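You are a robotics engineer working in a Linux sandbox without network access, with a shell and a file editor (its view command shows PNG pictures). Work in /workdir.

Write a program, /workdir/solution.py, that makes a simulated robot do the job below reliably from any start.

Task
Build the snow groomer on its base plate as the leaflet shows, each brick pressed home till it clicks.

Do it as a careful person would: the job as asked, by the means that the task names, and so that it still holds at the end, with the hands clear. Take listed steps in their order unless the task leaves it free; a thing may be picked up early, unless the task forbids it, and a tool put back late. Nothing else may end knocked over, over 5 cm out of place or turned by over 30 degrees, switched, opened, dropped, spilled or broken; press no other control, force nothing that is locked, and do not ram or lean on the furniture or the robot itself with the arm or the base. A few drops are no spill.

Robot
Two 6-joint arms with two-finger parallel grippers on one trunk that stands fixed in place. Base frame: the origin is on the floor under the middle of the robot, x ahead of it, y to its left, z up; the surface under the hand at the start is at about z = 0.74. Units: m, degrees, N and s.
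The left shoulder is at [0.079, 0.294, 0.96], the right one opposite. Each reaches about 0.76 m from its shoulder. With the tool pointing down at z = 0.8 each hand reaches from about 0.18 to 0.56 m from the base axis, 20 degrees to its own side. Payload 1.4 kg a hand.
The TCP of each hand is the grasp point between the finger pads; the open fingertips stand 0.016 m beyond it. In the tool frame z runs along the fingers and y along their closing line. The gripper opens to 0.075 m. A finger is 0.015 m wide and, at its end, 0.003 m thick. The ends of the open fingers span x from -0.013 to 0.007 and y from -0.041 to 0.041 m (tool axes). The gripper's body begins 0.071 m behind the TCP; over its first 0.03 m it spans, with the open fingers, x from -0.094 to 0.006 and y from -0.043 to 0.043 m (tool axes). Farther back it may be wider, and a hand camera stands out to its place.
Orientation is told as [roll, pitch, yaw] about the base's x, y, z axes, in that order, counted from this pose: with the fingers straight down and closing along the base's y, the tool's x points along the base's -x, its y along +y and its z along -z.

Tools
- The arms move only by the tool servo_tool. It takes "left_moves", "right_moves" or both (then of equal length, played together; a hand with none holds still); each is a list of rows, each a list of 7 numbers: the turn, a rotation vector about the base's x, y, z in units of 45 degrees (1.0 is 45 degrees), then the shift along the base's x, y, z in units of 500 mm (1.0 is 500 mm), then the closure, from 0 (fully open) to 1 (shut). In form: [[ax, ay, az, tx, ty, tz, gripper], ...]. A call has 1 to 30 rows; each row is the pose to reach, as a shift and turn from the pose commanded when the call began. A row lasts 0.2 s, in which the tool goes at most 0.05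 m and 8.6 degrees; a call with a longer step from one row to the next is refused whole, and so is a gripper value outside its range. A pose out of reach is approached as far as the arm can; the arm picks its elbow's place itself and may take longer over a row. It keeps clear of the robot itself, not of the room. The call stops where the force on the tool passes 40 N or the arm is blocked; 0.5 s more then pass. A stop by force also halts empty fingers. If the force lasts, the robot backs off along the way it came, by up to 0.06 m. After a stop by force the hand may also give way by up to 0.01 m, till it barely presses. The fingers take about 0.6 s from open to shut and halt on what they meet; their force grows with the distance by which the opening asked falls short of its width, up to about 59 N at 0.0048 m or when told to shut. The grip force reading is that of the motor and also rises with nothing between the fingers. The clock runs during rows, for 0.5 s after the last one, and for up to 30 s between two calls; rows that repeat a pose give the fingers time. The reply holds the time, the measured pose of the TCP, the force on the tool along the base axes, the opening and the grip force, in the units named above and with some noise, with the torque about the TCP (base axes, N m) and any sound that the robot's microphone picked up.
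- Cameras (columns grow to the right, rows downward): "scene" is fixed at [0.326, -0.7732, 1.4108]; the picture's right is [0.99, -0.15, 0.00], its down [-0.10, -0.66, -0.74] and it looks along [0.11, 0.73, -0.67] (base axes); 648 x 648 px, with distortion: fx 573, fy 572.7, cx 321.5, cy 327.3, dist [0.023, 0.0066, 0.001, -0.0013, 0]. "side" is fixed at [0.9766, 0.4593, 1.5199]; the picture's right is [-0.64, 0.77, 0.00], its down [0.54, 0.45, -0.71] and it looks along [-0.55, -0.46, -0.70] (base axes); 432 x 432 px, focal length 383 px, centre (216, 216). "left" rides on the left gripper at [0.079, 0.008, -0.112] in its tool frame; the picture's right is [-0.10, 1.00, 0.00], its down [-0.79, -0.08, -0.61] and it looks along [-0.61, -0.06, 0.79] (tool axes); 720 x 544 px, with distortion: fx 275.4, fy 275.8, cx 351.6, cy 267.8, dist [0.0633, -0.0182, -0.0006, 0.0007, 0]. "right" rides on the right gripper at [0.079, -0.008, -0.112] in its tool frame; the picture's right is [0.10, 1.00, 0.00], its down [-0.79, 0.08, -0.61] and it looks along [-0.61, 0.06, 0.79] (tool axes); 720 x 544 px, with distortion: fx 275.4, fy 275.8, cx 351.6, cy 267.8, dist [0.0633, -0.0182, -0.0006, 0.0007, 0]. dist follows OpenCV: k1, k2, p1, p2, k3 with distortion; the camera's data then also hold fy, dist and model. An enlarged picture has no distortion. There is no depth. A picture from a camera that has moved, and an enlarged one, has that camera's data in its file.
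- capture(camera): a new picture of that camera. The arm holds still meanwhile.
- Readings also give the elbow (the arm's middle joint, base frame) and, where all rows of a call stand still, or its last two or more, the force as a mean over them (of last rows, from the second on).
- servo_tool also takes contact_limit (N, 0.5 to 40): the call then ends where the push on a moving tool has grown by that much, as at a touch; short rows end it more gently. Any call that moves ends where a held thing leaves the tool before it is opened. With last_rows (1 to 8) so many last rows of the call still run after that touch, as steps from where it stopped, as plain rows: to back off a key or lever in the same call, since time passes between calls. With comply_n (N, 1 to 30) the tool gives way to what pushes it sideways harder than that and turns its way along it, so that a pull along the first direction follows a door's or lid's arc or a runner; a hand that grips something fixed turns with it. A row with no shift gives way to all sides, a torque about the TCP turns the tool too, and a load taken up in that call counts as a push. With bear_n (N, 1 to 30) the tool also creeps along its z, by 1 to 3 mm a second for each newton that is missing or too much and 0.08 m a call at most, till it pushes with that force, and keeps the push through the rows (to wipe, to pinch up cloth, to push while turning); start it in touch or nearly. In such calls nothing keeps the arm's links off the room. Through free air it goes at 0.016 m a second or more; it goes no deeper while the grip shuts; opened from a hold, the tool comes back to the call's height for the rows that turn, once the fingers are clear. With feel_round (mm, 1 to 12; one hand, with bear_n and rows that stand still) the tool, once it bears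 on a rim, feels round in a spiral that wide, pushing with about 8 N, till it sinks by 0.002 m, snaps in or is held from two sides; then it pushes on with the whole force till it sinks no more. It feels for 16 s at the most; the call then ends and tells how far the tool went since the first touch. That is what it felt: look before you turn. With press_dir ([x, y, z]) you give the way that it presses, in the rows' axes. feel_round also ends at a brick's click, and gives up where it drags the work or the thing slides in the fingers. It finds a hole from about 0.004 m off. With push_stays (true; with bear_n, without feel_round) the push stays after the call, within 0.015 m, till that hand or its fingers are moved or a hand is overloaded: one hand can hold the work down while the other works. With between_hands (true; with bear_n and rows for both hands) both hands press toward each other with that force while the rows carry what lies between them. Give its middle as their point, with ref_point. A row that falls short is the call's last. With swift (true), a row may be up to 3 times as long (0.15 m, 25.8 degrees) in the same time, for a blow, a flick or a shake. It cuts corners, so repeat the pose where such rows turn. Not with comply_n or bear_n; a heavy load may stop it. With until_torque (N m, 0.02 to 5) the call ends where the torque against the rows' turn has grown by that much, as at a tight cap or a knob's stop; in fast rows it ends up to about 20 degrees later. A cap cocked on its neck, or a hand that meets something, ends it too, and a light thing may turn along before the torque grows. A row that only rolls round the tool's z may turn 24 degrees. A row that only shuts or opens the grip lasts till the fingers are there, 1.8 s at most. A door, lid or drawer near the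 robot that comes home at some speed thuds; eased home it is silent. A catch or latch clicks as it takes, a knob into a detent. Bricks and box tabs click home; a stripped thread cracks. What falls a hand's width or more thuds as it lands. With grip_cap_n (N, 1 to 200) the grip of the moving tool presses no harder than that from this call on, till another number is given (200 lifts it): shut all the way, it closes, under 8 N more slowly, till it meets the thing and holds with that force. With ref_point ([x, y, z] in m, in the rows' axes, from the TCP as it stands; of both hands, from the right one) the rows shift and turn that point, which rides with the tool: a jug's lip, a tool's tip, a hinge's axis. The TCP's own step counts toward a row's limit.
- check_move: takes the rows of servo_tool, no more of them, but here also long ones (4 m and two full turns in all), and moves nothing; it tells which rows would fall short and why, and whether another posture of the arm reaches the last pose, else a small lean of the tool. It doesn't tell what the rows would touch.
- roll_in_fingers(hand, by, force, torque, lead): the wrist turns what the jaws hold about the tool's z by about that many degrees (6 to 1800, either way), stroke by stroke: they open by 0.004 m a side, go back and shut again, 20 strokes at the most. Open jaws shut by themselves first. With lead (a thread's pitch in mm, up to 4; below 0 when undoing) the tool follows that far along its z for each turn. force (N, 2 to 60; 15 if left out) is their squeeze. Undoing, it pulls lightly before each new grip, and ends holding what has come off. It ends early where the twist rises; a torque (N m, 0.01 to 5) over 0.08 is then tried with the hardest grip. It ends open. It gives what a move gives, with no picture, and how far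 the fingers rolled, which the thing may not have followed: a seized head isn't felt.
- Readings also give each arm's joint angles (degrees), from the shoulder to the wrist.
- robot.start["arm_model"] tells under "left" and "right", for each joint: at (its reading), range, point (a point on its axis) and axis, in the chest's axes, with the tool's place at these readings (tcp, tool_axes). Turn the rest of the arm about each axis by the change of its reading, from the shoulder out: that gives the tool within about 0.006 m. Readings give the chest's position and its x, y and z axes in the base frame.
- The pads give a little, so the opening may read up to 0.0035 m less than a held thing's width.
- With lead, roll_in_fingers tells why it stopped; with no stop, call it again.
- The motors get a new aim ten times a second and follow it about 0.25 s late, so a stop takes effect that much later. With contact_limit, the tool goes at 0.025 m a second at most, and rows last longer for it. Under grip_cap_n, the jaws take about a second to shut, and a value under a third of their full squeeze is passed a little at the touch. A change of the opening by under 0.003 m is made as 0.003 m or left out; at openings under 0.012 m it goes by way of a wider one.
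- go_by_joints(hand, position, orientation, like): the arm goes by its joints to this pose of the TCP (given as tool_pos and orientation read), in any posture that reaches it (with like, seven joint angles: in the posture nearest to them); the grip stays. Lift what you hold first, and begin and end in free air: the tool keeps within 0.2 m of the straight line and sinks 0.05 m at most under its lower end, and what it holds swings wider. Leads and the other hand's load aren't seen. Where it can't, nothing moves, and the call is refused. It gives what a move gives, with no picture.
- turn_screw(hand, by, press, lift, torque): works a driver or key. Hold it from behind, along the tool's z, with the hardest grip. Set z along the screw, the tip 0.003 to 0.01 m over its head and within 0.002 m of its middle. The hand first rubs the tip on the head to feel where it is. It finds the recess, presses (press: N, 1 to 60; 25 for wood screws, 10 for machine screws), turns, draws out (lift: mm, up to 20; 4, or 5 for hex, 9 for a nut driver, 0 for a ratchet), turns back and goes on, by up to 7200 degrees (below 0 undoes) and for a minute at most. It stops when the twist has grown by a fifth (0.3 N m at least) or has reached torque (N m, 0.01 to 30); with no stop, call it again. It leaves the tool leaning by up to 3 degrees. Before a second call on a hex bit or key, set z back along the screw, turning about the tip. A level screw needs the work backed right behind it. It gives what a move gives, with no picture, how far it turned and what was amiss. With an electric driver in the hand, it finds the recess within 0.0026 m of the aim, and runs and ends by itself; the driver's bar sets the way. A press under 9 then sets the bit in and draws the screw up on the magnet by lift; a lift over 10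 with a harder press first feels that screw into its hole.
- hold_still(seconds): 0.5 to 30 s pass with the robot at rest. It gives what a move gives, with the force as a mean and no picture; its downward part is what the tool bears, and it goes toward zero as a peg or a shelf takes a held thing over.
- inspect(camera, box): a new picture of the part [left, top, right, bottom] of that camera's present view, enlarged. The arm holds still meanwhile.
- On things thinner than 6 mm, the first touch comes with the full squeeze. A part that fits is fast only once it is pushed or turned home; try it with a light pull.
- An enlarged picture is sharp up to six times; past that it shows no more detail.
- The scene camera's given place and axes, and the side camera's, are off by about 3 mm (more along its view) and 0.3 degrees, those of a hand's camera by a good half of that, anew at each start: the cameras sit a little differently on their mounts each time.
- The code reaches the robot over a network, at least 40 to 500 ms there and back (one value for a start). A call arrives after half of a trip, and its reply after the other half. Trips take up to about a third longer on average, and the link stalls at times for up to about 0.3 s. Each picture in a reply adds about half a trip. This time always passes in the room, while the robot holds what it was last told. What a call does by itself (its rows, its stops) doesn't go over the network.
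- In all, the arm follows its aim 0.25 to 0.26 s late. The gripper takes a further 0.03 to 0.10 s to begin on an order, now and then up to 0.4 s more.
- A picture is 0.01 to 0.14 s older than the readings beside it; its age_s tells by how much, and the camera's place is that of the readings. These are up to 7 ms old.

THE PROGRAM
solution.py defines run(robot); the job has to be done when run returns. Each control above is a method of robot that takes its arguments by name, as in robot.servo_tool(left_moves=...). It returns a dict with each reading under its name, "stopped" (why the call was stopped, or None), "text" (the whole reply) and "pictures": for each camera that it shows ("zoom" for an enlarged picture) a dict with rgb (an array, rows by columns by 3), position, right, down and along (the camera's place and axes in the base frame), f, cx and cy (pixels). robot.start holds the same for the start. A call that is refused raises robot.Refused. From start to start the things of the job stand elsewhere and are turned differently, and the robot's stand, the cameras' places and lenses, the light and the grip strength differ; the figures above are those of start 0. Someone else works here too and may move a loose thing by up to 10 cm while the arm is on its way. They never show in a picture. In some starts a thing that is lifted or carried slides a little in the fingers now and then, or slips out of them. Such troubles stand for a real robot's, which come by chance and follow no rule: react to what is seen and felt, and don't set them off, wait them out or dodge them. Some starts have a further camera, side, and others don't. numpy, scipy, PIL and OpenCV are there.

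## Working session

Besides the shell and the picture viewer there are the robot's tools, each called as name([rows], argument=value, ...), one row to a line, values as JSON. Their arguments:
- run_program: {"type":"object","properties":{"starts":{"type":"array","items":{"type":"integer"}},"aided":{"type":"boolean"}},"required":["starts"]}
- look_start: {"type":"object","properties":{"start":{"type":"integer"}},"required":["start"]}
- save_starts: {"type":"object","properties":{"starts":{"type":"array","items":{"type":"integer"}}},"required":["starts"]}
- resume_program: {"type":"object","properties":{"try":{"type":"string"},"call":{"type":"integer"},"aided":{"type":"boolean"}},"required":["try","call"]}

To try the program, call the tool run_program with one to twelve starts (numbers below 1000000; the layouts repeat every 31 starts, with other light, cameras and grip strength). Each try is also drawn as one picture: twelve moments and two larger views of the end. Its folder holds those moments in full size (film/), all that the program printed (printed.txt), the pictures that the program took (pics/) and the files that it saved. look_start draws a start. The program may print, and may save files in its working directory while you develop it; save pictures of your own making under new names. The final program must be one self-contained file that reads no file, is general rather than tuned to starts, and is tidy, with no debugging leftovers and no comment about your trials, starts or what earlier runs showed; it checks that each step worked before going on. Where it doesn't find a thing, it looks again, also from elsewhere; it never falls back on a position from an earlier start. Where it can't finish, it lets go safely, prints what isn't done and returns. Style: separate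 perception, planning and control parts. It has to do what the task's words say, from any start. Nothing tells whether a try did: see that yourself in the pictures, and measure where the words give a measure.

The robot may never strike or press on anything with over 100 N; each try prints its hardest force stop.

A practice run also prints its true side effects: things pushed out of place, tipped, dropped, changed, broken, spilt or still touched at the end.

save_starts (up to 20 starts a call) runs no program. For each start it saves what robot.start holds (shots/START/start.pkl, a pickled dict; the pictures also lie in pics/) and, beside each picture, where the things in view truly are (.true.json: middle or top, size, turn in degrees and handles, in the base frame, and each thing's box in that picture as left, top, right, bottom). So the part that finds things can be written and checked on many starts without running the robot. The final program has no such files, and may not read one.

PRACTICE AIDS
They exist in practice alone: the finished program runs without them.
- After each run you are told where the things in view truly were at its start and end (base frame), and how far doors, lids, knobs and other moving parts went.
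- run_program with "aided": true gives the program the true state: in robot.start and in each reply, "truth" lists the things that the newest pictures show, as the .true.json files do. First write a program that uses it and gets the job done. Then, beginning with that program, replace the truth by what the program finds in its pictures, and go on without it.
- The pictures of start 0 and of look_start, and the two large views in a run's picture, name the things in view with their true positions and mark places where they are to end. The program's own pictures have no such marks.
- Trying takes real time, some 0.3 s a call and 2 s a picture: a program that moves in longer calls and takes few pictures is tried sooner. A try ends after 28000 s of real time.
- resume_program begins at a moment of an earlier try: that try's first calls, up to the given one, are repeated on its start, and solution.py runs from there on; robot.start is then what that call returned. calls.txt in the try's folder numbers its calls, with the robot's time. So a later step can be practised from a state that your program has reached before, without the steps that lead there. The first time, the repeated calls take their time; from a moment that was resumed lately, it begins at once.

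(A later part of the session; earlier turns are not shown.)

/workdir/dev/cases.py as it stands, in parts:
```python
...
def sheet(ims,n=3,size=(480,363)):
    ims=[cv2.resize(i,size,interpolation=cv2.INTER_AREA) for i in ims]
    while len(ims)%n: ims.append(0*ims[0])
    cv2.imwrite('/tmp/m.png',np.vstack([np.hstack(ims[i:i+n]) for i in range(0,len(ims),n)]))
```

run_program(starts=[202,203,204,205,206,207,208,209])

```text
start 202: the program ran to its end; ended at 1133 s after 738 calls; force stops 0; side effects: none; picture: runs/052_start202/film.png
truly, at the start (base frame, m): light blue base plate middle [0.571, -0.23, 0.745], turned -9.0 degrees; yellow two-by-four sloped brick middle [0.515, -0.376, 0.752], turned -128.0 degrees; grey two-by-four brick middle [0.461, 0.307, 0.752], turned -38.0 degrees; black two-by-two sloped brick middle [0.651, -0.519, 0.752], turned 58.0 degrees; black two-by-two sloped brick middle [0.628, -0.371, 0.752], turned 15.0 degrees; black two-by-four brick middle [0.388, -0.275, 0.752], turned 123.0 degrees; black two-by-four brick middle [0.44, 0.085, 0.752], turned -91.0 degrees; red two-by-six brick middle [0.649, 0.219, 0.752], turned 6.0 degrees; yellow one-by-two brick middle [0.385, -0.104, 0.752], turned -7.0 degrees; yellow one-by-two brick middle [0.477, -0.014, 0.752], turned 179.0 degrees; red two-by-six brick middle [0.438, -0.517, 0.752], turned 78.0 degrees; white two-by-four brick middle [0.595, 0.053, 0.752], turned -58.0 degrees; red two-by-four sloped brick middle [0.525, -0.494, 0.752], turned 109.0 degrees; red two-by-four building plate middle [0.39, -0.169, 0.745], turned 49.0 degrees; orange round brick middle [0.45, 0.182, 0.752], turned -119.0 degrees; grey round brick middle [0.506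, -0.051, 0.752], turned -22.0 degrees
truly, at the end (base frame, m): light blue base plate middle [0.498, -0.22, 0.745], turned -59.0 degrees; yellow two-by-four sloped brick middle [0.539, -0.289, 0.758], turned -59.0 degrees; grey two-by-four brick middle [0.457, -0.152, 0.758], turned -149.0 degrees; black two-by-two sloped brick middle [0.542, -0.231, 0.758], turned -59.0 degrees; black two-by-two sloped brick middle [0.487, -0.264, 0.758], turned -59.0 degrees; black two-by-four brick middle [0.462, -0.223, 0.758], turned 121.0 degrees; black two-by-four brick middle [0.517, -0.19, 0.758], turned 121.0 degrees; red two-by-six brick middle [0.482, -0.193, 0.777], turned 31.0 degrees; yellow one-by-two brick middle [0.483, -0.257, 0.777], turned -150.0 degrees; yellow one-by-two brick middle [0.538, -0.224, 0.777], turned 31.0 degrees; red two-by-six brick middle [0.498, -0.22, 0.777], turned -149.0 degrees; white two-by-four brick middle [0.498, -0.22, 0.797], turned 31.0 degrees; red two-by-four sloped brick middle [0.482, -0.193, 0.797], turned 121.0 degrees; red two-by-four building plate middle [0.498, -0.22, 0.809], turned -149.0 degrees; orange round brick middle [0.498, -0.22, 0.822], turned -59.0 degrees; grey round brick middle [0.465, -0.212, 0.816], turned -13.0 degrees
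the right hand touched something on its way down

start 203: the program ran to its end; ended at 1178 s after 749 calls; force stops 0; side effects: none; picture: runs/052_start203/film.png
truly, at the start (base frame, m): light blue base plate middle [0.564, -0.027, 0.745], turned 179.0 degrees; yellow two-by-four sloped brick middle [0.575, -0.258, 0.752], turned -122.0 degrees; grey two-by-four brick middle [0.618, 0.151, 0.752], turned -2.0 degrees; black two-by-two sloped brick middle [0.374, -0.196, 0.752], turned 171.0 degrees; black two-by-two sloped brick middle [0.473, -0.216, 0.752], turned -120.0 degrees; black two-by-four brick middle [0.48, -0.141, 0.752], turned -33.0 degrees; black two-by-four brick middle [0.499, 0.223, 0.752], turned 122.0 degrees; red two-by-six brick middle [0.587, 0.233, 0.752], turned -93.0 degrees; yellow one-by-two brick middle [0.624, 0.445, 0.752], turned 42.0 degrees; yellow one-by-two brick middle [0.641, 0.23, 0.752], turned -11.0 degrees; red two-by-six brick middle [0.644, -0.434, 0.752], turned -28.0 degrees; white two-by-four brick middle [0.385, -0.127, 0.752], turned 173.0 degrees; red two-by-four sloped brick middle [0.448, -0.287, 0.752], turned 57.0 degrees; red two-by-four building plate middle [0.514, -0.421, 0.745], turned -140.0 degrees; orange round brick middle [0.545, 0.356, 0.752], turned -147.0 degrees; grey round brick middle [0.39, 0.407, 0.752], turned -12.0 degrees
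truly, at the end (base frame, m): light blue base plate middle [0.458, 0.065, 0.745], turned -124.0 degrees; yellow two-by-four sloped brick middle [0.414, -0.002, 0.758], turned -124.0 degrees; grey two-by-four brick middle [0.503, 0.131, 0.758], turned -34.0 degrees; black two-by-two sloped brick middle [0.414, 0.056, 0.758], turned -124.0 degrees; black two-by-two sloped brick middle [0.467, 0.02, 0.758], turned -124.0 degrees; black two-by-four brick middle [0.494, 0.06, 0.758], turned 56.0 degrees; black two-by-four brick middle [0.441, 0.096, 0.758], turned 56.0 degrees; red two-by-six brick middle [0.458, 0.064, 0.777], turned 146.0 degrees; yellow one-by-two brick middle [0.418, 0.062, 0.777], turned -34.0 degrees; yellow one-by-two brick middle [0.472, 0.027, 0.777], turned -34.0 degrees; red two-by-six brick middle [0.476, 0.091, 0.777], turned -34.0 degrees; white two-by-four brick middle [0.458, 0.064, 0.797], turned 146.0 degrees; red two-by-four sloped brick middle [0.476, 0.091, 0.797], turned 56.0 degrees; red two-by-four building plate middle [0.458, 0.064, 0.809], turned -34.0 degrees; orange round brick middle [0.458, 0.065, 0.822], turned 146.0 degrees; grey round brick middle [0.452, 0.098, 0.816], turned -150.0 degrees

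start 204: the program ran to its end; ended at 1541 s after 840 calls; force stops 6, the hardest at 44 N; side effects: none; picture: runs/052_start204/film.png
truly, at the start (base frame, m): light blue base plate middle [0.493, -0.019, 0.745], turned 177.0 degrees; yellow two-by-four sloped brick middle [0.39, -0.36, 0.752], turned -33.0 degrees; grey two-by-four brick middle [0.626, 0.279, 0.752], turned 132.0 degrees; black two-by-two sloped brick middle [0.525, -0.143, 0.752], turned 120.0 degrees; black two-by-two sloped brick middle [0.684, -0.393, 0.752], turned -175.0 degrees; black two-by-four brick middle [0.545, -0.476, 0.752], turned 136.0 degrees; black two-by-four brick middle [0.443, 0.278, 0.752], turned 166.0 degrees; red two-by-six brick middle [0.48, 0.482, 0.752], turned 28.0 degrees; yellow one-by-two brick middle [0.342, -0.077, 0.752], turned -175.0 degrees; yellow one-by-two brick middle [0.542, 0.409, 0.752], turned -14.0 degrees; red two-by-six brick middle [0.591, -0.212, 0.752], turned 96.0 degrees; white two-by-four brick middle [0.424, 0.157, 0.752], turned 90.0 degrees; red two-by-four sloped brick middle [0.409, -0.157, 0.752], turned 34.0 degrees; red two-by-four building plate middle [0.501, -0.337, 0.745], turned -138.0 degrees; orange round brick middle [0.522, 0.208, 0.752], turned 148.0 degrees; grey round brick middle [0.564, 0.099, 0.752], turned -168.0 degrees
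truly, at the end (base frame, m): light blue base plate middle [0.428, 0.12, 0.745], turned 108.0 degrees; yellow two-by-four sloped brick middle [0.404, 0.196, 0.758], turned 108.0 degrees; grey two-by-four brick middle [0.452, 0.044, 0.758], turned 17.0 degrees; black two-by-two sloped brick middle [0.449, 0.16, 0.758], turned 108.0 degrees; black two-by-two sloped brick middle [0.388, 0.141, 0.758], turned 107.0 degrees; black two-by-four brick middle [0.403, 0.095, 0.758], turned -72.0 degrees; black two-by-four brick middle [0.464, 0.114, 0.758], turned 108.0 degrees; red two-by-six brick middle [0.428, 0.12, 0.777], turned 18.0 degrees; yellow one-by-two brick middle [0.451, 0.152, 0.777], turned -163.0 degrees; yellow one-by-two brick middle [0.391, 0.133, 0.777], turned -163.0 degrees; red two-by-six brick middle [0.438, 0.089, 0.777], turned -162.0 degrees; white two-by-four brick middle [0.428, 0.12, 0.796], turned 18.0 degrees; red two-by-four sloped brick middle [0.438, 0.089, 0.797], turned -72.0 degrees; red two-by-four building plate middle [0.428, 0.12, 0.809], turned -163.0 degrees; orange round brick middle [0.428, 0.12, 0.822], turned 108.0 degrees; grey round brick middle [0.458, 0.104, 0.816], turned 133.0 degrees
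the red 2x6 brick slipped out of the left hand
the left hand doesn't get its fingertips down beside the studs

start 205: the program ran to its end; ended at 1417 s after 837 calls; force stops 2, the hardest at 43 N; side effects: none; picture: runs/052_start205/film.png
truly, at the start (base frame, m): light blue base plate middle [0.631, -0.189, 0.745], turned -1.0 degrees; yellow two-by-four sloped brick middle [0.443, -0.106, 0.752], turned -20.0 degrees; grey two-by-four brick middle [0.673, 0.079, 0.752], turned 65.0 degrees; black two-by-two sloped brick middle [0.444, -0.422, 0.752], turned -168.0 degrees; black two-by-two sloped brick middle [0.732, -0.441, 0.752], turned -83.0 degrees; black two-by-four brick middle [0.437, -0.194, 0.752], turned 6.0 degrees; black two-by-four brick middle [0.438, 0.381, 0.752], turned 51.0 degrees; red two-by-six brick middle [0.513, 0.013, 0.752], turned -52.0 degrees; yellow one-by-two brick middle [0.489, 0.212, 0.752], turned 51.0 degrees; yellow one-by-two brick middle [0.476, 0.275, 0.752], turned 85.0 degrees; red two-by-six brick middle [0.438, -0.3, 0.752], turned -133.0 degrees; white two-by-four brick middle [0.639, -0.028, 0.752], turned -151.0 degrees; red two-by-four sloped brick middle [0.534, -0.432, 0.752], turned -68.0 degrees; red two-by-four building plate middle [0.487, -0.555, 0.745], turned 101.0 degrees; orange round brick middle [0.578, 0.189, 0.752], turned 132.0 degrees; grey round brick middle [0.478, 0.091, 0.752], turned -88.0 degrees
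truly, at the end (base frame, m): light blue base plate middle [0.42, -0.091, 0.745], turned 0.0 degrees; yellow two-by-four sloped brick middle [0.5, -0.091, 0.758], turned 0.0 degrees; grey two-by-four brick middle [0.34, -0.091, 0.758], turned -90.0 degrees; black two-by-two sloped brick middle [0.452, -0.123, 0.758], turned 0.0 degrees; black two-by-two sloped brick middle [0.452, -0.059, 0.758], turned 0.0 degrees; black two-by-four brick middle [0.404, -0.123, 0.758], turned 0.0 degrees; black two-by-four brick middle [0.404, -0.059, 0.758], turned 0.0 degrees; red two-by-six brick middle [0.388, -0.092, 0.777], turned 90.0 degrees; yellow one-by-two brick middle [0.444, -0.123, 0.777], turned 90.0 degrees; yellow one-by-two brick middle [0.444, -0.06, 0.777], turned 90.0 degrees; red two-by-six brick middle [0.42, -0.091, 0.777], turned -90.0 degrees; white two-by-four brick middle [0.42, -0.091, 0.797], turned 90.0 degrees; red two-by-four sloped brick middle [0.388, -0.092, 0.797], turned -180.0 degrees; red two-by-four building plate middle [0.42, -0.091, 0.809], turned -90.0 degrees; orange round brick middle [0.42, -0.091, 0.822], turned 0.0 degrees; grey round brick middle [0.396, -0.115, 0.816], turned -131.0 degrees
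the right hand touched something on its way down
the right hand doesn't reach the place of the grey round brick
the right hand was stopped on its way
something is in the way of the grey round brick
the base plate isn't where it was
the grey round brick isn't where it was

start 206: the program ran to its end; ended at 1094 s after 626 calls; force stops 0; side effects: none; picture: runs/052_start206/film.png
truly, at the start (base frame, m): light blue base plate middle [0.477, -0.017, 0.745], turned 90.0 degrees; yellow two-by-four sloped brick middle [0.364, -0.018, 0.752], turned -153.0 degrees; grey two-by-four brick middle [0.493, 0.164, 0.752], turned 88.0 degrees; black two-by-two sloped brick middle [0.543, -0.165, 0.752], turned -91.0 degrees; black two-by-two sloped brick middle [0.61, -0.338, 0.752], turned 178.0 degrees; black two-by-four brick middle [0.44, -0.241, 0.752], turned -176.0 degrees; black two-by-four brick middle [0.594, -0.023, 0.752], turned 31.0 degrees; red two-by-six brick middle [0.602, 0.282, 0.752], turned 23.0 degrees; yellow one-by-two brick middle [0.311, 0.395, 0.752], turned 149.0 degrees; yellow one-by-two brick middle [0.617, 0.13, 0.752], turned 46.0 degrees; red two-by-six brick middle [0.416, -0.418, 0.752], turned -142.0 degrees; white two-by-four brick middle [0.387, 0.176, 0.752], turned -3.0 degrees; red two-by-four sloped brick middle [0.338, -0.307, 0.752], turned -57.0 degrees; red two-by-four building plate middle [0.384, -0.17, 0.745], turned -30.0 degrees; orange round brick middle [0.411, 0.245, 0.752], turned -75.0 degrees; grey round brick middle [0.384, 0.327, 0.752], turned -109.0 degrees
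truly, at the end (base frame, m): light blue base plate middle [0.381, -0.013, 0.745], turned 89.0 degrees; yellow two-by-four sloped brick middle [0.38, -0.093, 0.758], turned -91.0 degrees; grey two-by-four brick middle [0.381, 0.067, 0.758], turned -1.0 degrees; black two-by-two sloped brick middle [0.348, -0.045, 0.758], turned -91.0 degrees; black two-by-two sloped brick middle [0.412, -0.046, 0.758], turned -90.0 degrees; black two-by-four brick middle [0.349, 0.003, 0.758], turned -91.0 degrees; black two-by-four brick middle [0.413, 0.002, 0.758], turned -91.0 degrees; red two-by-six brick middle [0.381, 0.019, 0.777], turned 179.0 degrees; yellow one-by-two brick middle [0.348, -0.037, 0.777], turned -1.0 degrees; yellow one-by-two brick middle [0.412, -0.038, 0.777], turned 0.0 degrees; red two-by-six brick middle [0.381, -0.013, 0.777], turned 179.0 degrees; white two-by-four brick middle [0.381, -0.013, 0.797], turned -1.0 degrees; red two-by-four sloped brick middle [0.381, 0.019, 0.797], turned 89.0 degrees; red two-by-four building plate middle [0.381, -0.013, 0.809], turned -1.0 degrees; orange round brick middle [0.381, -0.013, 0.822], turned -90.0 degrees; grey round brick middle [0.357, 0.011, 0.816], turned 147.0 degrees

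start 207: the program ran to its end; ended at 1191 s after 678 calls; force stops 0; side effects: none; picture: runs/052_start207/film.png
truly, at the start (base frame, m): light blue base plate middle [0.566, -0.013, 0.745], turned 163.0 degrees; yellow two-by-four sloped brick middle [0.454, -0.351, 0.752], turned 82.0 degrees; grey two-by-four brick middle [0.584, 0.219, 0.752], turned 2.0 degrees; black two-by-two sloped brick middle [0.513, -0.419, 0.752], turned 146.0 degrees; black two-by-two sloped brick middle [0.454, -0.188, 0.752], turned -170.0 degrees; black two-by-four brick middle [0.673, -0.347, 0.752], turned 112.0 degrees; black two-by-four brick middle [0.707, 0.436, 0.752], turned 13.0 degrees; red two-by-six brick middle [0.481, 0.315, 0.752], turned -33.0 degrees; yellow one-by-two brick middle [0.385, 0.219, 0.752], turned -73.0 degrees; yellow one-by-two brick middle [0.461, 0.188, 0.752], turned 132.0 degrees; red two-by-six brick middle [0.51, -0.196, 0.752], turned 93.0 degrees; white two-by-four brick middle [0.37, -0.12, 0.752], turned 81.0 degrees; red two-by-four sloped brick middle [0.371, -0.272, 0.752], turned -110.0 degrees; red two-by-four building plate middle [0.602, -0.219, 0.745], turned 130.0 degrees; orange round brick middle [0.524, 0.154, 0.752], turned -29.0 degrees; grey round brick middle [0.334, -0.014, 0.752], turned 131.0 degrees
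truly, at the end (base frame, m): light blue base plate middle [0.476, 0.001, 0.745], turned 121.0 degrees; yellow two-by-four sloped brick middle [0.517, -0.067, 0.758], turned -59.0 degrees; grey two-by-four brick middle [0.435, 0.07, 0.758], turned 31.0 degrees; black two-by-two sloped brick middle [0.52, -0.009, 0.758], turned -59.0 degrees; black two-by-two sloped brick middle [0.465, -0.043, 0.758], turned -59.0 degrees; black two-by-four brick middle [0.44, -0.002, 0.758], turned 121.0 degrees; black two-by-four brick middle [0.495, 0.032, 0.758], turned -59.0 degrees; red two-by-six brick middle [0.459, 0.029, 0.777], turned 31.0 degrees; yellow one-by-two brick middle [0.461, -0.036, 0.777], turned -149.0 degrees; yellow one-by-two brick middle [0.516, -0.003, 0.777], turned 31.0 degrees; red two-by-six brick middle [0.476, 0.001, 0.777], turned 31.0 degrees; white two-by-four brick middle [0.476, 0.001, 0.797], turned 31.0 degrees; red two-by-four sloped brick middle [0.459, 0.029, 0.797], turned 121.0 degrees; red two-by-four building plate middle [0.476, 0.001, 0.809], turned -149.0 degrees; orange round brick middle [0.476, 0.002, 0.822], turned -59.0 degrees; grey round brick middle [0.443, 0.009, 0.816], turned -30.0 degrees
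the right hand touched something on its way down

start 208: the program ran to its end; ended at 1190 s after 717 calls; force stops 1, the hardest at 42 N; side effects: none; picture: runs/052_start208/film.png
truly, at the start (base frame, m): light blue base plate middle [0.477, -0.065, 0.745], turned -91.0 degrees; yellow two-by-four sloped brick middle [0.586, -0.362, 0.752], turned 5.0 degrees; grey two-by-four brick middle [0.611, 0.254, 0.752], turned 21.0 degrees; black two-by-two sloped brick middle [0.37, -0.334, 0.752], turned 152.0 degrees; black two-by-two sloped brick middle [0.599, -0.139, 0.752], turned -85.0 degrees; black two-by-four brick middle [0.338, -0.104, 0.752], turned -96.0 degrees; black two-by-four brick middle [0.36, 0.12, 0.752], turned 60.0 degrees; red two-by-six brick middle [0.437, 0.366, 0.752], turned 132.0 degrees; yellow one-by-two brick middle [0.433, 0.183, 0.752], turned 154.0 degrees; yellow one-by-two brick middle [0.473, 0.102, 0.752], turned -124.0 degrees; red two-by-six brick middle [0.419, -0.257, 0.752], turned -165.0 degrees; white two-by-four brick middle [0.332, 0.026, 0.752], turned 141.0 degrees; red two-by-four sloped brick middle [0.503, -0.261, 0.752], turned 177.0 degrees; red two-by-four building plate middle [0.322, -0.182, 0.745], turned 159.0 degrees; orange round brick middle [0.381, 0.463, 0.752], turned 61.0 degrees; grey round brick middle [0.305, 0.199, 0.752], turned -131.0 degrees
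truly, at the end (base frame, m): light blue base plate middle [0.453, -0.119, 0.745], turned -88.0 degrees; yellow two-by-four sloped brick middle [0.456, -0.215, 0.758], turned -88.0 degrees; grey two-by-four brick middle [0.45, -0.039, 0.758], turned 2.0 degrees; black two-by-two sloped brick middle [0.422, -0.152, 0.758], turned -88.0 degrees; black two-by-two sloped brick middle [0.486, -0.15, 0.758], turned -88.0 degrees; black two-by-four brick middle [0.42, -0.104, 0.758], turned -88.0 degrees; black two-by-four brick middle [0.484, -0.102, 0.758], turned 92.0 degrees; red two-by-six brick middle [0.451, -0.087, 0.777], turned 2.0 degrees; yellow one-by-two brick middle [0.485, -0.142, 0.777], turned -178.0 degrees; yellow one-by-two brick middle [0.421, -0.144, 0.777], turned -178.0 degrees; red two-by-six brick middle [0.453, -0.119, 0.777], turned -178.0 degrees; white two-by-four brick middle [0.453, -0.119, 0.797], turned 2.0 degrees; red two-by-four sloped brick middle [0.451, -0.087, 0.797], turned 92.0 degrees; red two-by-four building plate middle [0.453, -0.119, 0.809], turned -178.0 degrees; orange round brick middle [0.452, -0.119, 0.822], turned 2.0 degrees; grey round brick middle [0.428, -0.096, 0.816], turned -98.0 degrees
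the base plate isn't where it was
the right hand touched something on its way down

start 209: the program ran to its end; ended at 1287 s after 729 calls; force stops 0; side effects: none; picture: runs/052_start209/film.png
truly, at the start (base frame, m): light blue base plate middle [0.624, -0.035, 0.745], turned -12.0 degrees; yellow two-by-four sloped brick middle [0.515, -0.231, 0.752], turned 69.0 degrees; grey two-by-four brick middle [0.379, 0.128, 0.752], turned -66.0 degrees; black two-by-two sloped brick middle [0.767, -0.316, 0.752], turned -1.0 degrees; black two-by-two sloped brick middle [0.443, -0.189, 0.752], turned -1.0 degrees; black two-by-four brick middle [0.434, -0.47, 0.752], turned -106.0 degrees; black two-by-four brick middle [0.451, -0.042, 0.752], turned -145.0 degrees; red two-by-six brick middle [0.561, 0.23, 0.752], turned 78.0 degrees; yellow one-by-two brick middle [0.372, 0.375, 0.752], turned -60.0 degrees; yellow one-by-two brick middle [0.471, 0.126, 0.752], turned -110.0 degrees; red two-by-six brick middle [0.59, -0.195, 0.752], turned 81.0 degrees; white two-by-four brick middle [0.38, 0.038, 0.752], turned -81.0 degrees; red two-by-four sloped brick middle [0.546, -0.345, 0.752], turned -43.0 degrees; red two-by-four building plate middle [0.592, -0.482, 0.745], turned 76.0 degrees; orange round brick middle [0.499, 0.398, 0.752], turned 103.0 degrees; grey round brick middle [0.446, 0.072, 0.752], turned 150.0 degrees
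truly, at the end (base frame, m): light blue base plate middle [0.506, 0.228, 0.745], turned -73.0 degrees; yellow two-by-four sloped brick middle [0.529, 0.152, 0.758], turned -73.0 degrees; grey two-by-four brick middle [0.483, 0.305, 0.758], turned 17.0 degrees; black two-by-two sloped brick middle [0.546, 0.207, 0.758], turned -73.0 degrees; black two-by-two sloped brick middle [0.485, 0.189, 0.758], turned -73.0 degrees; black two-by-four brick middle [0.532, 0.253, 0.758], turned -73.0 degrees; black two-by-four brick middle [0.471, 0.235, 0.758], turned -73.0 degrees; red two-by-six brick middle [0.506, 0.228, 0.777], turned -163.0 degrees; yellow one-by-two brick middle [0.482, 0.196, 0.777], turned -163.0 degrees; yellow one-by-two brick middle [0.544, 0.215, 0.777], turned 17.0 degrees; red two-by-six brick middle [0.497, 0.259, 0.777], turned 17.0 degrees; white two-by-four brick middle [0.506, 0.228, 0.797], turned 17.0 degrees; red two-by-four sloped brick middle [0.497, 0.259, 0.797], turned 107.0 degrees; red two-by-four building plate middle [0.506, 0.228, 0.809], turned 17.0 degrees; orange round brick middle [0.506, 0.228, 0.822], turned 17.0 degrees; grey round brick middle [0.476, 0.244, 0.816], turned 68.0 degrees
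the yellow 1x2 brick isn't where it was
the right hand doesn't get its fingertips down beside the studs
the right hand doesn't reach far enough
the left hand touched something on its way down
```

```bash
cd /workdir; ls runs/052_start208 | head; ls runs/052_start208/pics | head -80; cat runs/052_start208/printed.txt; sed -n 1,140p runs/052_start208/calls.txt | cut -c1-200
```

```text
calls.txt
film
film.png
pics
printed.txt
solution.py
000_left.json
000_left.png
000_right.json
000_right.png
000_scene.json
000_scene.png
000_side.json
000_side.png
004_right.json
004_right.png
005_zoom.json
005_zoom.png
008_right.json
008_right.png
009_zoom.json
009_zoom.png
011_right.json
011_right.png
012_zoom.json
012_zoom.png
015_right.json
015_right.png
016_zoom.json
016_zoom.png
020_right.json
020_right.png
021_zoom.json
021_zoom.png
024_right.json
024_right.png
025_zoom.json
025_zoom.png
028_right.json
028_right.png
029_zoom.json
029_zoom.png
030_zoom.json
030_zoom.png
035_left.json
035_left.png
036_zoom.json
036_zoom.png
039_left.json
039_left.png
040_zoom.json
040_zoom.png
043_left.json
043_left.png
044_zoom.json
044_zoom.png
047_left.json
047_left.png
048_zoom.json
048_zoom.png
051_left.json
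051_left.png
052_zoom.json
052_zoom.png
055_left.json
055_left.png
056_zoom.json
056_zoom.png
059_left.json
059_left.png
060_zoom.json
060_zoom.png
061_zoom.json
061_zoom.png
062_zoom.json
062_zoom.png
064_zoom.json
064_zoom.png
066_left.json
066_left.png
067_zoom.json
067_zoom.png
072_zoom.json
072_zoom.png
075_zoom.json
075_zoom.png
the base plate isn't where it was
the right hand touched something on its way down
1 2.6 s servo_tool
2 5.3 s servo_tool
3 5.5 s capture
4 6.0 s inspect
5 10.7 s servo_tool
6 10.9 s capture
7 11.3 s inspect
8 15.3 s servo_tool
9 15.5 s capture
10 15.8 s inspect
11 20.3 s servo_tool
12 20.5 s capture
13 20.9 s inspect
14 26.1 s servo_tool
15 26.2 s capture
16 26.6 s inspect
17 31.9 s servo_tool
18 32.1 s capture
19 32.4 s inspect
20 38.1 s servo_tool
21 38.3 s capture
22 38.8 s inspect
23 48.2 s inspect
24 52.1 s servo_tool
25 54.6 s servo_tool
26 54.8 s capture
27 55.1 s inspect
28 62.4 s servo_tool
29 62.5 s capture
30 62.9 s inspect
31 68.0 s servo_tool
32 68.2 s capture
33 68.6 s inspect
34 74.0 s servo_tool
35 74.2 s capture
36 74.6 s inspect
37 79.8 s servo_tool
38 80.0 s capture
39 80.4 s inspect
40 85.7 s servo_tool
41 85.9 s capture
42 86.3 s inspect
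43 93.9 s servo_tool
44 94.0 s capture
45 94.4 s inspect
46 96.4 s inspect
47 99.5 s inspect
48 100.4 s inspect
49 104.2 s servo_tool
50 104.4 s capture
51 104.8 s inspect
52 117.1 s servo_tool
53 122.6 s servo_tool
54 122.8 s inspect
55 125.3 s servo_tool
56 125.5 s inspect
57 127.5 s servo_tool
58 127.8 s inspect
59 129.6 s servo_tool
60 129.8 s inspect
61 131.7 s servo_tool
62 132.8 s servo_tool
63 133.9 s servo_tool
64 136.2 s servo_tool
65 138.2 s servo_tool
66 140.1 s servo_tool
67 142.0 s servo_tool
68 143.4 s servo_tool
69 144.7 s servo_tool
70 145.6 s servo_tool
71 145.8 s inspect
72 152.1 s servo_tool
73 157.2 s servo_tool
74 157.4 s inspect
75 158.8 s servo_tool
76 159.0 s inspect
77 161.2 s servo_tool
78 162.3 s servo_tool
79 163.6 s servo_tool
80 164.5 s servo_tool
81 164.7 s inspect
82 170.3 s servo_tool
83 170.5 s inspect
84 173.7 s servo_tool
85 173.9 s inspect
86 175.3 s servo_tool
87 175.5 s inspect
88 176.8 s servo_tool
89 177.0 s inspect
90 178.8 s servo_tool
91 178.9 s inspect
92 181.6 s servo_tool
93 183.5 s servo_tool
94 185.4 s servo_tool
95 186.7 s servo_tool
96 188.0 s servo_tool
97 188.9 s servo_tool
98 189.1 s inspect
99 196.8 s servo_tool
100 201.5 s servo_tool
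101 201.7 s inspect
102 203.1 s servo_tool
103 203.3 s inspect
104 204.6 s servo_tool
105 204.8 s inspect
106 207.1 s servo_tool
107 208.7 s servo_tool
108 209.9 s servo_tool
109 210.1 s inspect
110 216.6 s servo_tool
111 216.8 s inspect
112 220.3 s servo_tool
113 220.4 s inspect
114 221.9 s servo_tool
115 222.1 s inspect
116 223.7 s servo_tool
117 223.8 s inspect
118 225.5 s servo_tool
119 225.7 s inspect
120 228.2 s servo_tool
121 229.5 s servo_tool
122 230.8 s servo_tool
123 231.0 s inspect
124 237.8 s servo_tool
125 238.1 s capture
126 238.4 s inspect
127 242.3 s servo_tool
128 242.5 s capture
129 248.2 s servo_tool
130 248.4 s inspect
131 249.7 s servo_tool
132 249.8 s inspect
133 252.0 s servo_tool
134 253.6 s servo_tool
135 254.9 s servo_tool
136 255.1 s inspect
137 262.3 s servo_tool
138 263.4 s servo_tool
139 263.6 s inspect
140 267.1 s servo_tool
```

View /workdir/runs/052_start208/film.png

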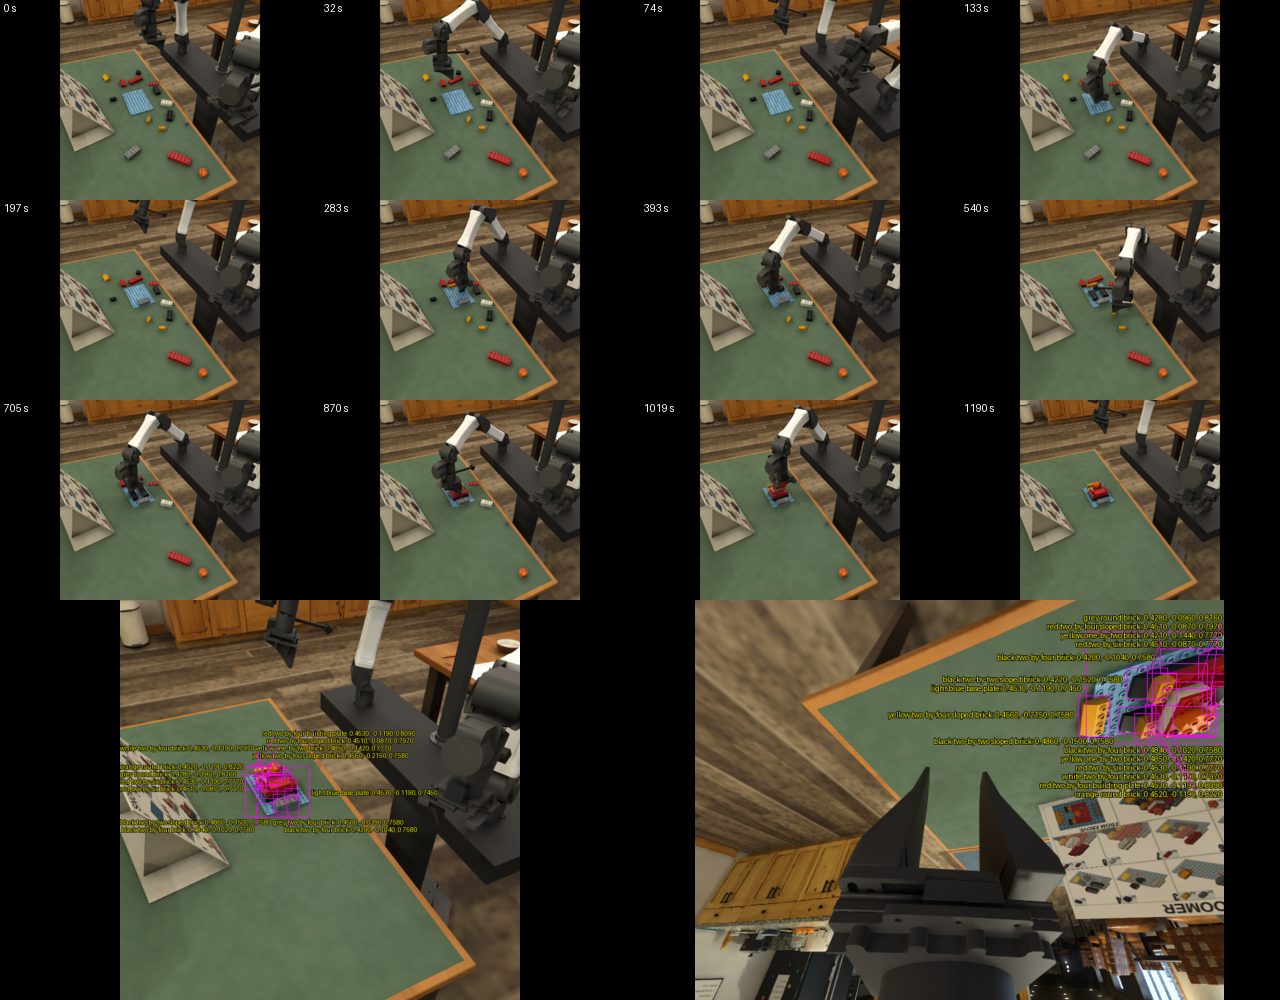

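```bash
cd /workdir; cat dev/show.sh; ls runs/052_start208/pics/*.png | sed -n 40,110p | xargs -n1 basename | tr '\n' ' '; sed -n 140,200p runs/052_start208/calls.txt | tr '\n' ';'; ls dev exp
```

```text
#!/bin/bash
# usage: show.sh RUN_START [from [to]]  -- compact trace
f=$(ls -d /workdir/runs/$1*)/trace.txt
awk -F'[][]' -v a=${2:-0} -v b=${3:-99999} '$2+0>=a && $2+0<=b' $f | grep -v "${SKIP:-held 0.[6-9]\|model 0.[6-9]\|near 0.[6-9]}" | sed "s/  */ /g; s/~ {.bear_n[^}]*}/~/; s/it sank and bears again, or is held from two sides/SANK/; s/ T -\?[0-9][^d]*dt/ dt/; s/the \(left\|right\) tool went since the first touch/went/; s/ | off/ off/; s/ sc / s /" | cut -c1-${W:-130}
075_zoom.png 077_zoom.png 079_zoom.png 092_zoom.png 096_zoom.png 098_zoom.png 104_zoom.png 107_zoom.png 109_zoom.png 111_zoom.png 113_zoom.png 115_zoom.png 123_zoom.png 127_zoom.png 129_zoom.png 131_zoom.png 136_zoom.png 138_zoom.png 141_zoom.png 143_zoom.png 145_zoom.png 147_zoom.png 151_zoom.png 154_right.png 155_zoom.png 157_right.png 159_zoom.png 161_zoom.png 166_zoom.png 169_zoom.png 172_zoom.png 174_zoom.png 176_zoom.png 178_zoom.png 180_zoom.png 182_zoom.png 184_zoom.png 191_zoom.png 199_zoom.png 201_zoom.png 203_zoom.png 205_zoom.png 211_right.png 213_zoom.png 215_zoom.png 220_zoom.png 223_zoom.png 230_zoom.png 232_zoom.png 238_zoom.png 240_zoom.png 242_zoom.png 244_zoom.png 246_zoom.png 248_zoom.png 256_zoom.png 258_zoom.png 260_zoom.png 271_zoom.png 273_zoom.png 275_zoom.png 282_zoom.png 284_zoom.png 288_zoom.png 290_zoom.png 292_zoom.png 294_zoom.png 296_zoom.png 299_zoom.png 303_zoom.png 310_zoom.png 140 267.1 s servo_tool;141 267.3 s inspect;142 268.6 s servo_tool;143 268.8 s inspect;144 270.2 s servo_tool;145 270.3 s inspect;146 271.7 s servo_tool;147 271.9 s inspect;148 273.2 s servo_tool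;149 273.4 s inspect;150 275.1 s servo_tool;151 275.3 s inspect;152 277.3 s servo_tool;153 277.5 s inspect;154 279.0 s servo_tool;155 280.9 s servo_tool;156 282.8 s servo_tool;157 284.8 s servo_tool;158 286.7 s servo_tool;159 286.9 s inspect;160 289.7 s servo_tool;161 291.6 s servo_tool;162 293.4 s servo_tool;163 295.4 s servo_tool;164 296.8 s servo_tool;165 298.1 s servo_tool;166 298.3 s inspect;167 304.4 s servo_tool;168 304.6 s inspect;169 305.8 s servo_tool;170 306.0 s inspect;171 307.1 s servo_tool;172 307.2 s inspect;173 309.2 s servo_tool;174 310.6 s servo_tool;175 311.5 s servo_tool;176 316.6 s servo_tool;177 316.8 s capture;178 322.2 s servo_tool;179 322.4 s inspect;180 323.6 s servo_tool;181 323.8 s inspect;182 326.0 s servo_tool;183 327.6 s servo_tool;184 328.9 s servo_tool;185 329.9 s servo_tool;186 330.1 s inspect;187 333.8 s servo_tool;188 334.0 s inspect;189 336.3 s servo_tool;190 338.4 s servo_tool;191 339.4 s servo_tool;192 340.8 s servo_tool;193 341.7 s servo_tool;194 346.2 s servo_tool;195 346.4 s inspect;196 347.6 s servo_tool;197 347.8 s inspect;198 351.2 s servo_tool;199 352.3 s servo_tool;200 353.7 s servo_tool;dev:
build.sh
calfit.py
capture.py
cases.py
cmd.py
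collect.py
collect2.py
each.py
far.py
fits.py
heights.py
hyst.py
joints.py
lag.py
landings.py
layouts.py
load.py
logs.py
misses.py
mosaic.py
moves.py
pics.py
plot.py
pops.py
rect.py
release.py
replay.py
rubs.py
rubs2.py
seated.py
sheet.py
show.sh
state.py
stats.py
sub.py
test_plan.py
test_right.py
test_survey.py
test_tamps.py
tools.py
trace.py
unused.py
x_feel.py
x_search.py
x_var.py

exp:
cal0.py
cal2.py
common.py
comp.py
dimdata.pkl
e1.py
e2.py
e3.py
e4.py
e5.py
fing.py
fit0.pkl
fit0.py
hyst.py
lib0.py
listen.py
live.py
loose.py
loose2.py
loose3.py
masstamp.py
slide.py
slips.py
small.py
stretch.py
t1.py
t2.py
t3.py
t4.py
topple.py
```

```bash
cd /workdir; cat src/c_vision.py
```

```text
# ======================================================================================
# Perception: fitting known shapes to pictures
# ======================================================================================

def camera_pose(picture):
    left, _, right = np.linalg.svd(np.c_[picture["right"], picture["down"], picture["along"]])
    return frame(picture["position"], left @ right)


class View:
    """An undistorted picture. `pose` is the camera's place in the frame that things are given in."""

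    def __init__(self, picture):
        self.rgb = np.asarray(picture["rgb"], np.uint8)
        self.f = np.array([picture["f"], picture.get("fy", picture["f"])], float)
        self.c = np.array([picture["cx"], picture["cy"]], float)
        self.size = np.array(self.rgb.shape[1::-1])
        self.valid = np.ones(self.rgb.shape[:2], np.uint8)
        if np.any(picture.get("dist", 0)):
            matrix = np.array([[self.f[0], 0, self.c[0]], [0, self.f[1], self.c[1]], [0, 0, 1]])
            maps = cv2.initUndistortRectifyMap(matrix, np.array(picture["dist"], float), None, matrix,
                                               tuple(self.size), cv2.CV_32FC1)
            self.rgb = cv2.remap(self.rgb, *maps, cv2.INTER_CUBIC, borderMode=cv2.BORDER_REPLICATE)
            self.valid = cv2.remap(self.valid, *maps, cv2.INTER_NEAREST)
        self.pose = self.told = camera_pose(picture)
        self.smooth = cv2.GaussianBlur(self.rgb.astype(np.float32) + 12, (0, 0), 0.8)
        self.log = cv2.GaussianBlur(np.log(self.rgb.astype(np.float32) + 12), (0, 0), 0.8)
        self.blockers = []      # convex things that ride with the camera, as planes in its frame
        self.hand_mask = np.zeros(self.valid.shape, bool)
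        self.leeway = np.array([0.03, 0.03, 0.01, 0.02, 0.02, 0.2])     # how far off things may seem in it
        self._fields = {}

    @property
    def eye(self):
        return self.pose[:3, 3]

    def pixels(self, local):
        return local[..., :2] / np.maximum(local[..., 2:], 1e-3) * self.f + self.c

    def project(self, points):
        return self.pixels(apply(inv(self.pose), points))

    def onto_level(self, pixels, z):
        rays = np.concatenate([(pixels - self.c) / self.f, np.ones_like(pixels[..., :1])], -1) @ self.pose[:3, :3].T
        return self.eye + rays * (z - self.eye[2]) / np.minimum(rays[..., 2:], -1e-6)

    def inside(self, pixels, border=3):
        return ((pixels >= border) & (pixels < self.size - 1 - border)).all(-1)

    def at(self, image, pixels):
        column, row = np.moveaxis(np.clip(pixels + 0.5, 0, self.size - 1).astype(int), -1, 0)
        return image[row, column]

    def scale(self, point):
        """Pixels to a metre at that point."""
        return self.f[0] / max(apply(inv(self.pose), point)[2], 0.03)

    def edge_field(self, blur):
        """Edge directions as doubled-angle vectors of length up to 1, whatever the contrast."""
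        blur = 2 ** (round(2 * np.log2(max(blur, 0.5))) / 2)
        if not self._fields:
            gx, gy = cv2.Sobel(self.log, -1, 1, 0) / 8, cv2.Sobel(self.log, -1, 0, 1) / 8
            power = (gx * gx + gy * gy).sum(2)
            weight = 1 / (power + 0.015 ** 2 + 3 * np.median(power))
            self._fields[0] = np.dstack([(gx * gx - gy * gy).sum(2) * weight, 2 * (gx * gy).sum(2) * weight])
        if blur not in self._fields:
            doubled = cv2.GaussianBlur(self._fields[0], (0, 0), blur) * max(1, blur / 1.5) ** 0.7
            doubled[[0, -1]] = doubled[:, [0, -1]] = 0
            self._fields[blur] = doubled
        return self._fields[blur]


def behind_planes(planes, points, eye):
    """Which points a convex body hides from the eye."""
    height = points @ planes[:, :3].T + planes[:, 3] + 0.00005
    rate = (eye - points) @ planes[:, :3].T
    rate[abs(rate) < 1e-9] = 1e-9
    reach = -height / rate
    enter = np.where(rate < 0, reach, 0).max(1).clip(0)
    return enter < np.where(rate > 0, reach, 1).min(1).clip(None, 1)


def behind_studs(studs, points, eye):
    """Which points the studs on one top face hide from the eye."""
    hidden = np.zeros(len(points), bool)
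    ray = eye - points
    rise = np.where(abs(ray[:, 2]) < 1e-9, 1e-9, ray[:, 2])
    ends = np.sort((studs[0, 2] + np.array([0, STUD_HEIGHT - 0.0001]) - points[:, 2:]) / rise[:, None]).clip(0, 1)
    low = np.flatnonzero(ends[:, 1] > ends[:, 0])
    flat, offset = ray[low, None, :2], studs[None, :, :2] - points[low, None, :2]
    share = ((offset * flat).sum(2) / ((flat * flat).sum(2) + 1e-12)).clip(ends[low, :1], ends[low, 1:])
    hidden[low] = (((offset - share[..., None] * flat) ** 2).sum(2) < (STUD_RADIUS - 0.0002) ** 2).any(1)
    return hidden


def hidden_by(view, points, others):
    """Which points lie behind the other things, given as (shape, pose), or behind the hand."""
    hidden = np.zeros(len(points), bool)
    for shape, pose in others:
        local, eye = apply(inv(pose), points), apply(inv(pose), view.eye)
        hidden |= behind_planes(shape.planes, local, eye) | behind_studs(shape.studs, local, eye)
    local = apply(inv(view.pose), points)
    for planes in view.blockers:
        hidden |= behind_planes(planes, local, np.zeros(3))
    return hidden


class Edges:
    """The edge points of a rigid group of shapes that show in a view when it stands near `pose`."""

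    def __init__(self, view, parts, pose, others=(), border=3):
        points, tangents, on_body, owner = [], [], [], []
        for index, (shape, place) in enumerate(parts):
            p, t, b = shape.points, shape.tangents, shape.on_body
            eye = apply(inv(pose @ place), view.eye)
            if eye[2] < 0:
                more, along = shape.underside
                p, t, b = np.r_[p, more], np.r_[t, along], np.r_[b, np.zeros(len(more), bool)]
            if shape.form == "round":
                side = unit(np.cross(UP, eye)) * shape.radius * 1.01
                for foot in (side, -side):
                    more, along = line_samples(foot, foot + UP * shape.height, 0.0015)
                    p, t, b = np.r_[p, more], np.r_[t, along], np.r_[b, np.ones(len(more), bool)]
            points.append(apply(place, p))
            tangents.append(t @ place[:3, :3].T)
            on_body.append(b)
            owner.append(np.full(len(p), index))
        points, tangents, on_body, owner = map(np.concatenate, (points, tangents, on_body, owner))
        world = apply(pose, points)
        seen = view.inside(view.project(world), border)
        seen[seen] = ~hidden_by(view, world[seen], [(s, pose @ p) for s, p in parts] + list(others))
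        self.view = view
        self.points, self.tangents, self.on_body, self.owner = points[seen], tangents[seen], on_body[seen], owner[seen]

    def __len__(self):
        return len(self.points)

    def _project(self, poses, pick=slice(None)):
        """Pixels and unit normals of the points, and the points in the camera's frame."""
        to_camera = inv(self.view.pose) @ poses
        rotation = np.swapaxes(to_camera[..., :3, :3], -1, -2)
        local = self.points[pick] @ rotation + to_camera[..., None, :3, 3]
        along = self.tangents[pick] @ rotation
        along = unit(along[..., :2] * local[..., 2:] - local[..., :2] * along[..., 2:])
        return self.view.pixels(local), along[..., ::-1] * [-1, 1], local

    def agreement(self, poses, blur=1.0, pick=slice(None)):
        """For each point, how well the picture's edge direction agrees with it (-1 to 1)."""
        pixels, normal, _ = self._project(poses, pick)
        doubled = self.view.at(self.view.edge_field(blur), pixels)
        nx, ny = normal[..., 0], normal[..., 1]
        return doubled[..., 0] * (nx * nx - ny * ny) + doubled[..., 1] * 2 * nx * ny

    def score(self, poses, blur=1.0, most=None):
        """Mean agreement for one pose or a stack; outlines and studs count alike."""
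        poses = np.asarray(poses)
        if poses.ndim == 3 and len(poses) > 1000:
            return np.concatenate([self.score(poses[i:i + 1000], blur, most) for i in range(0, len(poses), 1000)])
        total = np.zeros(poses.shape[:-2])
        for group in (np.flatnonzero(self.on_body), np.flatnonzero(~self.on_body)):
            if most and len(group) > most // 2:
                group = np.random.default_rng(0).choice(group, most // 2, replace=False)
            if len(group):
                total = total + self.agreement(poses, blur, group).sum(-1) / max(len(group), 12) / 2
        return total

    def slopes(self, pose):
        """How far each edge moves across itself in the picture by a twist of the pose."""
        _, normal, local = self._project(pose)
        flat = normal * self.view.f / local[:, 2:]
        by_shift = np.c_[flat, -(flat * local[:, :2]).sum(1) / local[:, 2]] @ (inv(self.view.pose) @ pose)[:3, :3]
        return np.c_[by_shift, np.cross(self.points, by_shift)]

    def equations(self, pose, reach):
        """The slopes, the offsets to the strongest edges within `reach` pixels, and their weights."""
        pixels, normal, _ = self._project(pose)
        steps = np.arange(-reach - 1, reach + 1.01, 0.5)
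        probe = (pixels[:, None] + normal[:, None] * steps[:, None]).astype(np.float32)
        profile = cv2.remap(self.view.smooth, probe[..., 0], probe[..., 1], cv2.INTER_CUBIC,
                            borderMode=cv2.BORDER_REPLICATE)
        slope = np.linalg.norm((profile[:, 2:] - profile[:, :-2]) / profile.mean(1, keepdims=True), axis=2)
        middle = slope[:, 1:-1]
        peaks = (middle >= slope[:, :-2]) & (middle > slope[:, 2:])
        merit = peaks * np.sqrt(middle) * np.exp(-0.5 * (steps[2:-2] / reach) ** 2)
        best, rows = merit.argmax(1), np.arange(len(self))
        a, b, c = slope[rows, best], slope[rows, best + 1], slope[rows, best + 2]
        offset = steps[2:-2][best] + (0.25 * (a - c) / np.minimum(a - 2 * b + c, -1e-9)).clip(-0.25, 0.25)
        weight = peaks[rows, best] * b * b / (b * b + 0.04 ** 2)
        return self.slopes(pose), offset, weight

    def climb(self, pose, leeway, size):
        """Moves the pose uphill on the blurred score, which reaches about `size` pixels, past the nearest edges."""
        slopes, random = self.slopes(pose), np.random.default_rng(0)
        spread = np.linalg.cholesky(np.linalg.inv(slopes.T @ slopes / len(self) / size ** 2 + np.diag(1 / np.square(leeway))))
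        moved = np.zeros(6)
        for share in (1, 1, 1, 0.7, 0.7, 0.5, 0.5, 0.35):
            steps = random.normal(size=(50, 6)) @ spread.T * share * 0.45
            tries = moved + np.r_[steps, -steps]
            merit = self.score(pose @ twists(tries), 0.7 * size * share, most=400) - 0.004 * ((tries / leeway) ** 2).sum(1)
            moved = tries[np.argsort(-merit)[:10]].mean(0)
        return pose @ twist(moved)


def refine(views, parts, pose, leeway, others=(), reaches=(4, 3, 2, 1.5, 1.5), prior=None):
    """Moves the pose till the edges fit; `leeway` holds six standard deviations in its own axes."""
    prior, stiffness = pose if prior is None else prior, np.diag(1 / np.square(leeway))
    edges = [e for e in (Edges(view, parts, pose, others) for view in views) if len(e) > 5]
    for reach in reaches if edges else ():
        slopes, offset, weight = map(np.concatenate, zip(*(e.equations(pose, reach) for e in edges)))
        pull, step = stiffness @ untwist(inv(pose) @ prior), np.zeros(6)
        for width in (reach, reach / 2, reach / 3):
            weighted = slopes.T * (weight / (1 + ((offset - slopes @ step) / width) ** 2) ** 2)
            step = np.linalg.solve(weighted @ slopes + stiffness, weighted @ offset + pull)
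        pose = pose @ twist(step)
    return pose


def match(view, parts, pose, others=()):
    edges = Edges(view, parts, pose, others)
    return float(edges.score(pose)) if len(edges) else 0.0


def pose_grid(pose, spans, steps):
    """All poses within the spans (three shifts, three turns, own axes) round a pose."""
    axes = [np.arange(-int(span / step + 0.5), int(span / step + 0.5) + 1) * step if span else [0.0]
            for span, step in zip(spans, steps)]
    return pose @ twists(np.stack(np.meshgrid(*axes, indexing="ij"), -1).reshape(-1, 6))


def search(view, parts, pose, spans, leeway, others=(), step=0.0015, tries=4):
    """The best-fitting pose within the spans round a guess, and its score."""
    edges = Edges(view, parts, pose, others)
    if len(edges) < 10:
        return pose, 0.0
    extent = max(np.sqrt(edges.points.var(0).sum()) * 1.2, 0.008)
    grid = pose_grid(pose, spans, [step] * 3 + [step / extent] * 3)
    blur = 0.55 * step * view.scale(pose[:3, 3])
    scores = edges.score(grid, blur, most=300)
    found = []
    for _ in range(tries):
        best = grid[scores.argmax()]
        start = edges.climb(best, leeway, max(2.0, 2 * blur))
        fitted = refine([view], parts, start, leeway, others, (max(2.5, blur), 2.5, 2, 1.5, 1.5), best)
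        found.append((fitted, match(view, parts, fitted, others)))
        apart = np.linalg.norm(grid[:, :3, 3] - best[:3, 3], axis=1) + extent * np.linalg.norm(
            grid[:, :3, :3] - best[:3, :3], axis=(1, 2)) / np.sqrt(2)
        scores[apart < 2.5 * step] = -np.inf
        if not np.isfinite(scores.max()):
            break
    return max(found, key=lambda f: f[1])


def alone(shape):
    return [(shape, np.eye(4))]


FREE = np.array([0.01, 0.01, 0.01, 0.1, 0.1, 0.1])
ON_TABLE = np.array([0.01, 0.01, 0.002, 0.005, 0.005, 0.2])
```

```bash
cd /workdir; cat dev/sheet.py; cat > /tmp/sh.py <<'EOF'
import sys,cv2,numpy as np,glob,os
run=sys.argv[1]; a,b=int(sys.argv[2]),int(sys.argv[3]); cols=int(sys.argv[4]) if len(sys.argv)>4 else 4; w=int(sys.argv[5]) if len(sys.argv)>5 else 400
fs=[f for f in sorted(glob.glob(f'/workdir/runs/{run}/pics/*.png'),key=lambda f:int(os.path.basename(f).split('_')[0])) if a<=int(os.path.basename(f).split('_')[0])<=b]
h=int(w*544/720); ims=[]
for f in fs:
    im=cv2.resize(cv2.imread(f),(w,h),interpolation=cv2.INTER_AREA); cv2.putText(im,os.path.basename(f)[:-4],(4,16),0,0.55,(0,255,255),2); ims.append(im)
while len(ims)%cols: ims.append(np.zeros_like(ims[0]))
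cv2.imwrite('/workdir/view/sheet.png',np.vstack([np.hstack(ims[i:i+cols]) for i in range(0,len(ims),cols)]))
EOF
python3 /tmp/sh.py 052_start208 147 211 4 400
```

```text
import pickle,cv2,numpy as np,json,collections
for g,rng in enumerate([range(0,9),range(9,18),range(18,27),range(27,31)]):
    ims=[]
    for s in rng:
        d=pickle.load(open(f'shots/{s}/start.pkl','rb'))
        im=d['pictures']['scene']['rgb'][:,:,::-1].copy()
        cv2.putText(im,str(s),(10,30),0,1,(0,255,255),2)
        ims.append(im)
    while len(ims)%3: ims.append(ims[0]*0)
    cv2.imwrite(f'view/sheet{g}.png',np.vstack([np.hstack(ims[i:i+3]) for i in range(0,len(ims),3)]))
for s in range(31):
    T={}
    d=pickle.load(open(f'shots/{s}/start.pkl','rb'))
    for c in d['pictures']:
        for t in json.load(open(f'shots/{s}/pics/000_{c}.true.json'))['things']:
            T[(t['name'],tuple(t['centre']))]=t
    print(s,list(d['pictures']),d['pictures']['scene']['position'],d['chest position'],len(T))
    for t in T.values():
        if 'base' in t['name']: print('   ',t['name'],t['centre'],t['size'],t['yaw'],t['foot_top_z'])
    print('   ',sorted(collections.Counter(t['name'].replace(' brick','').replace('two','2').replace('four','4').replace('six','6').replace('one','1').replace('-by-','x') for t in T.values()).items()))
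```

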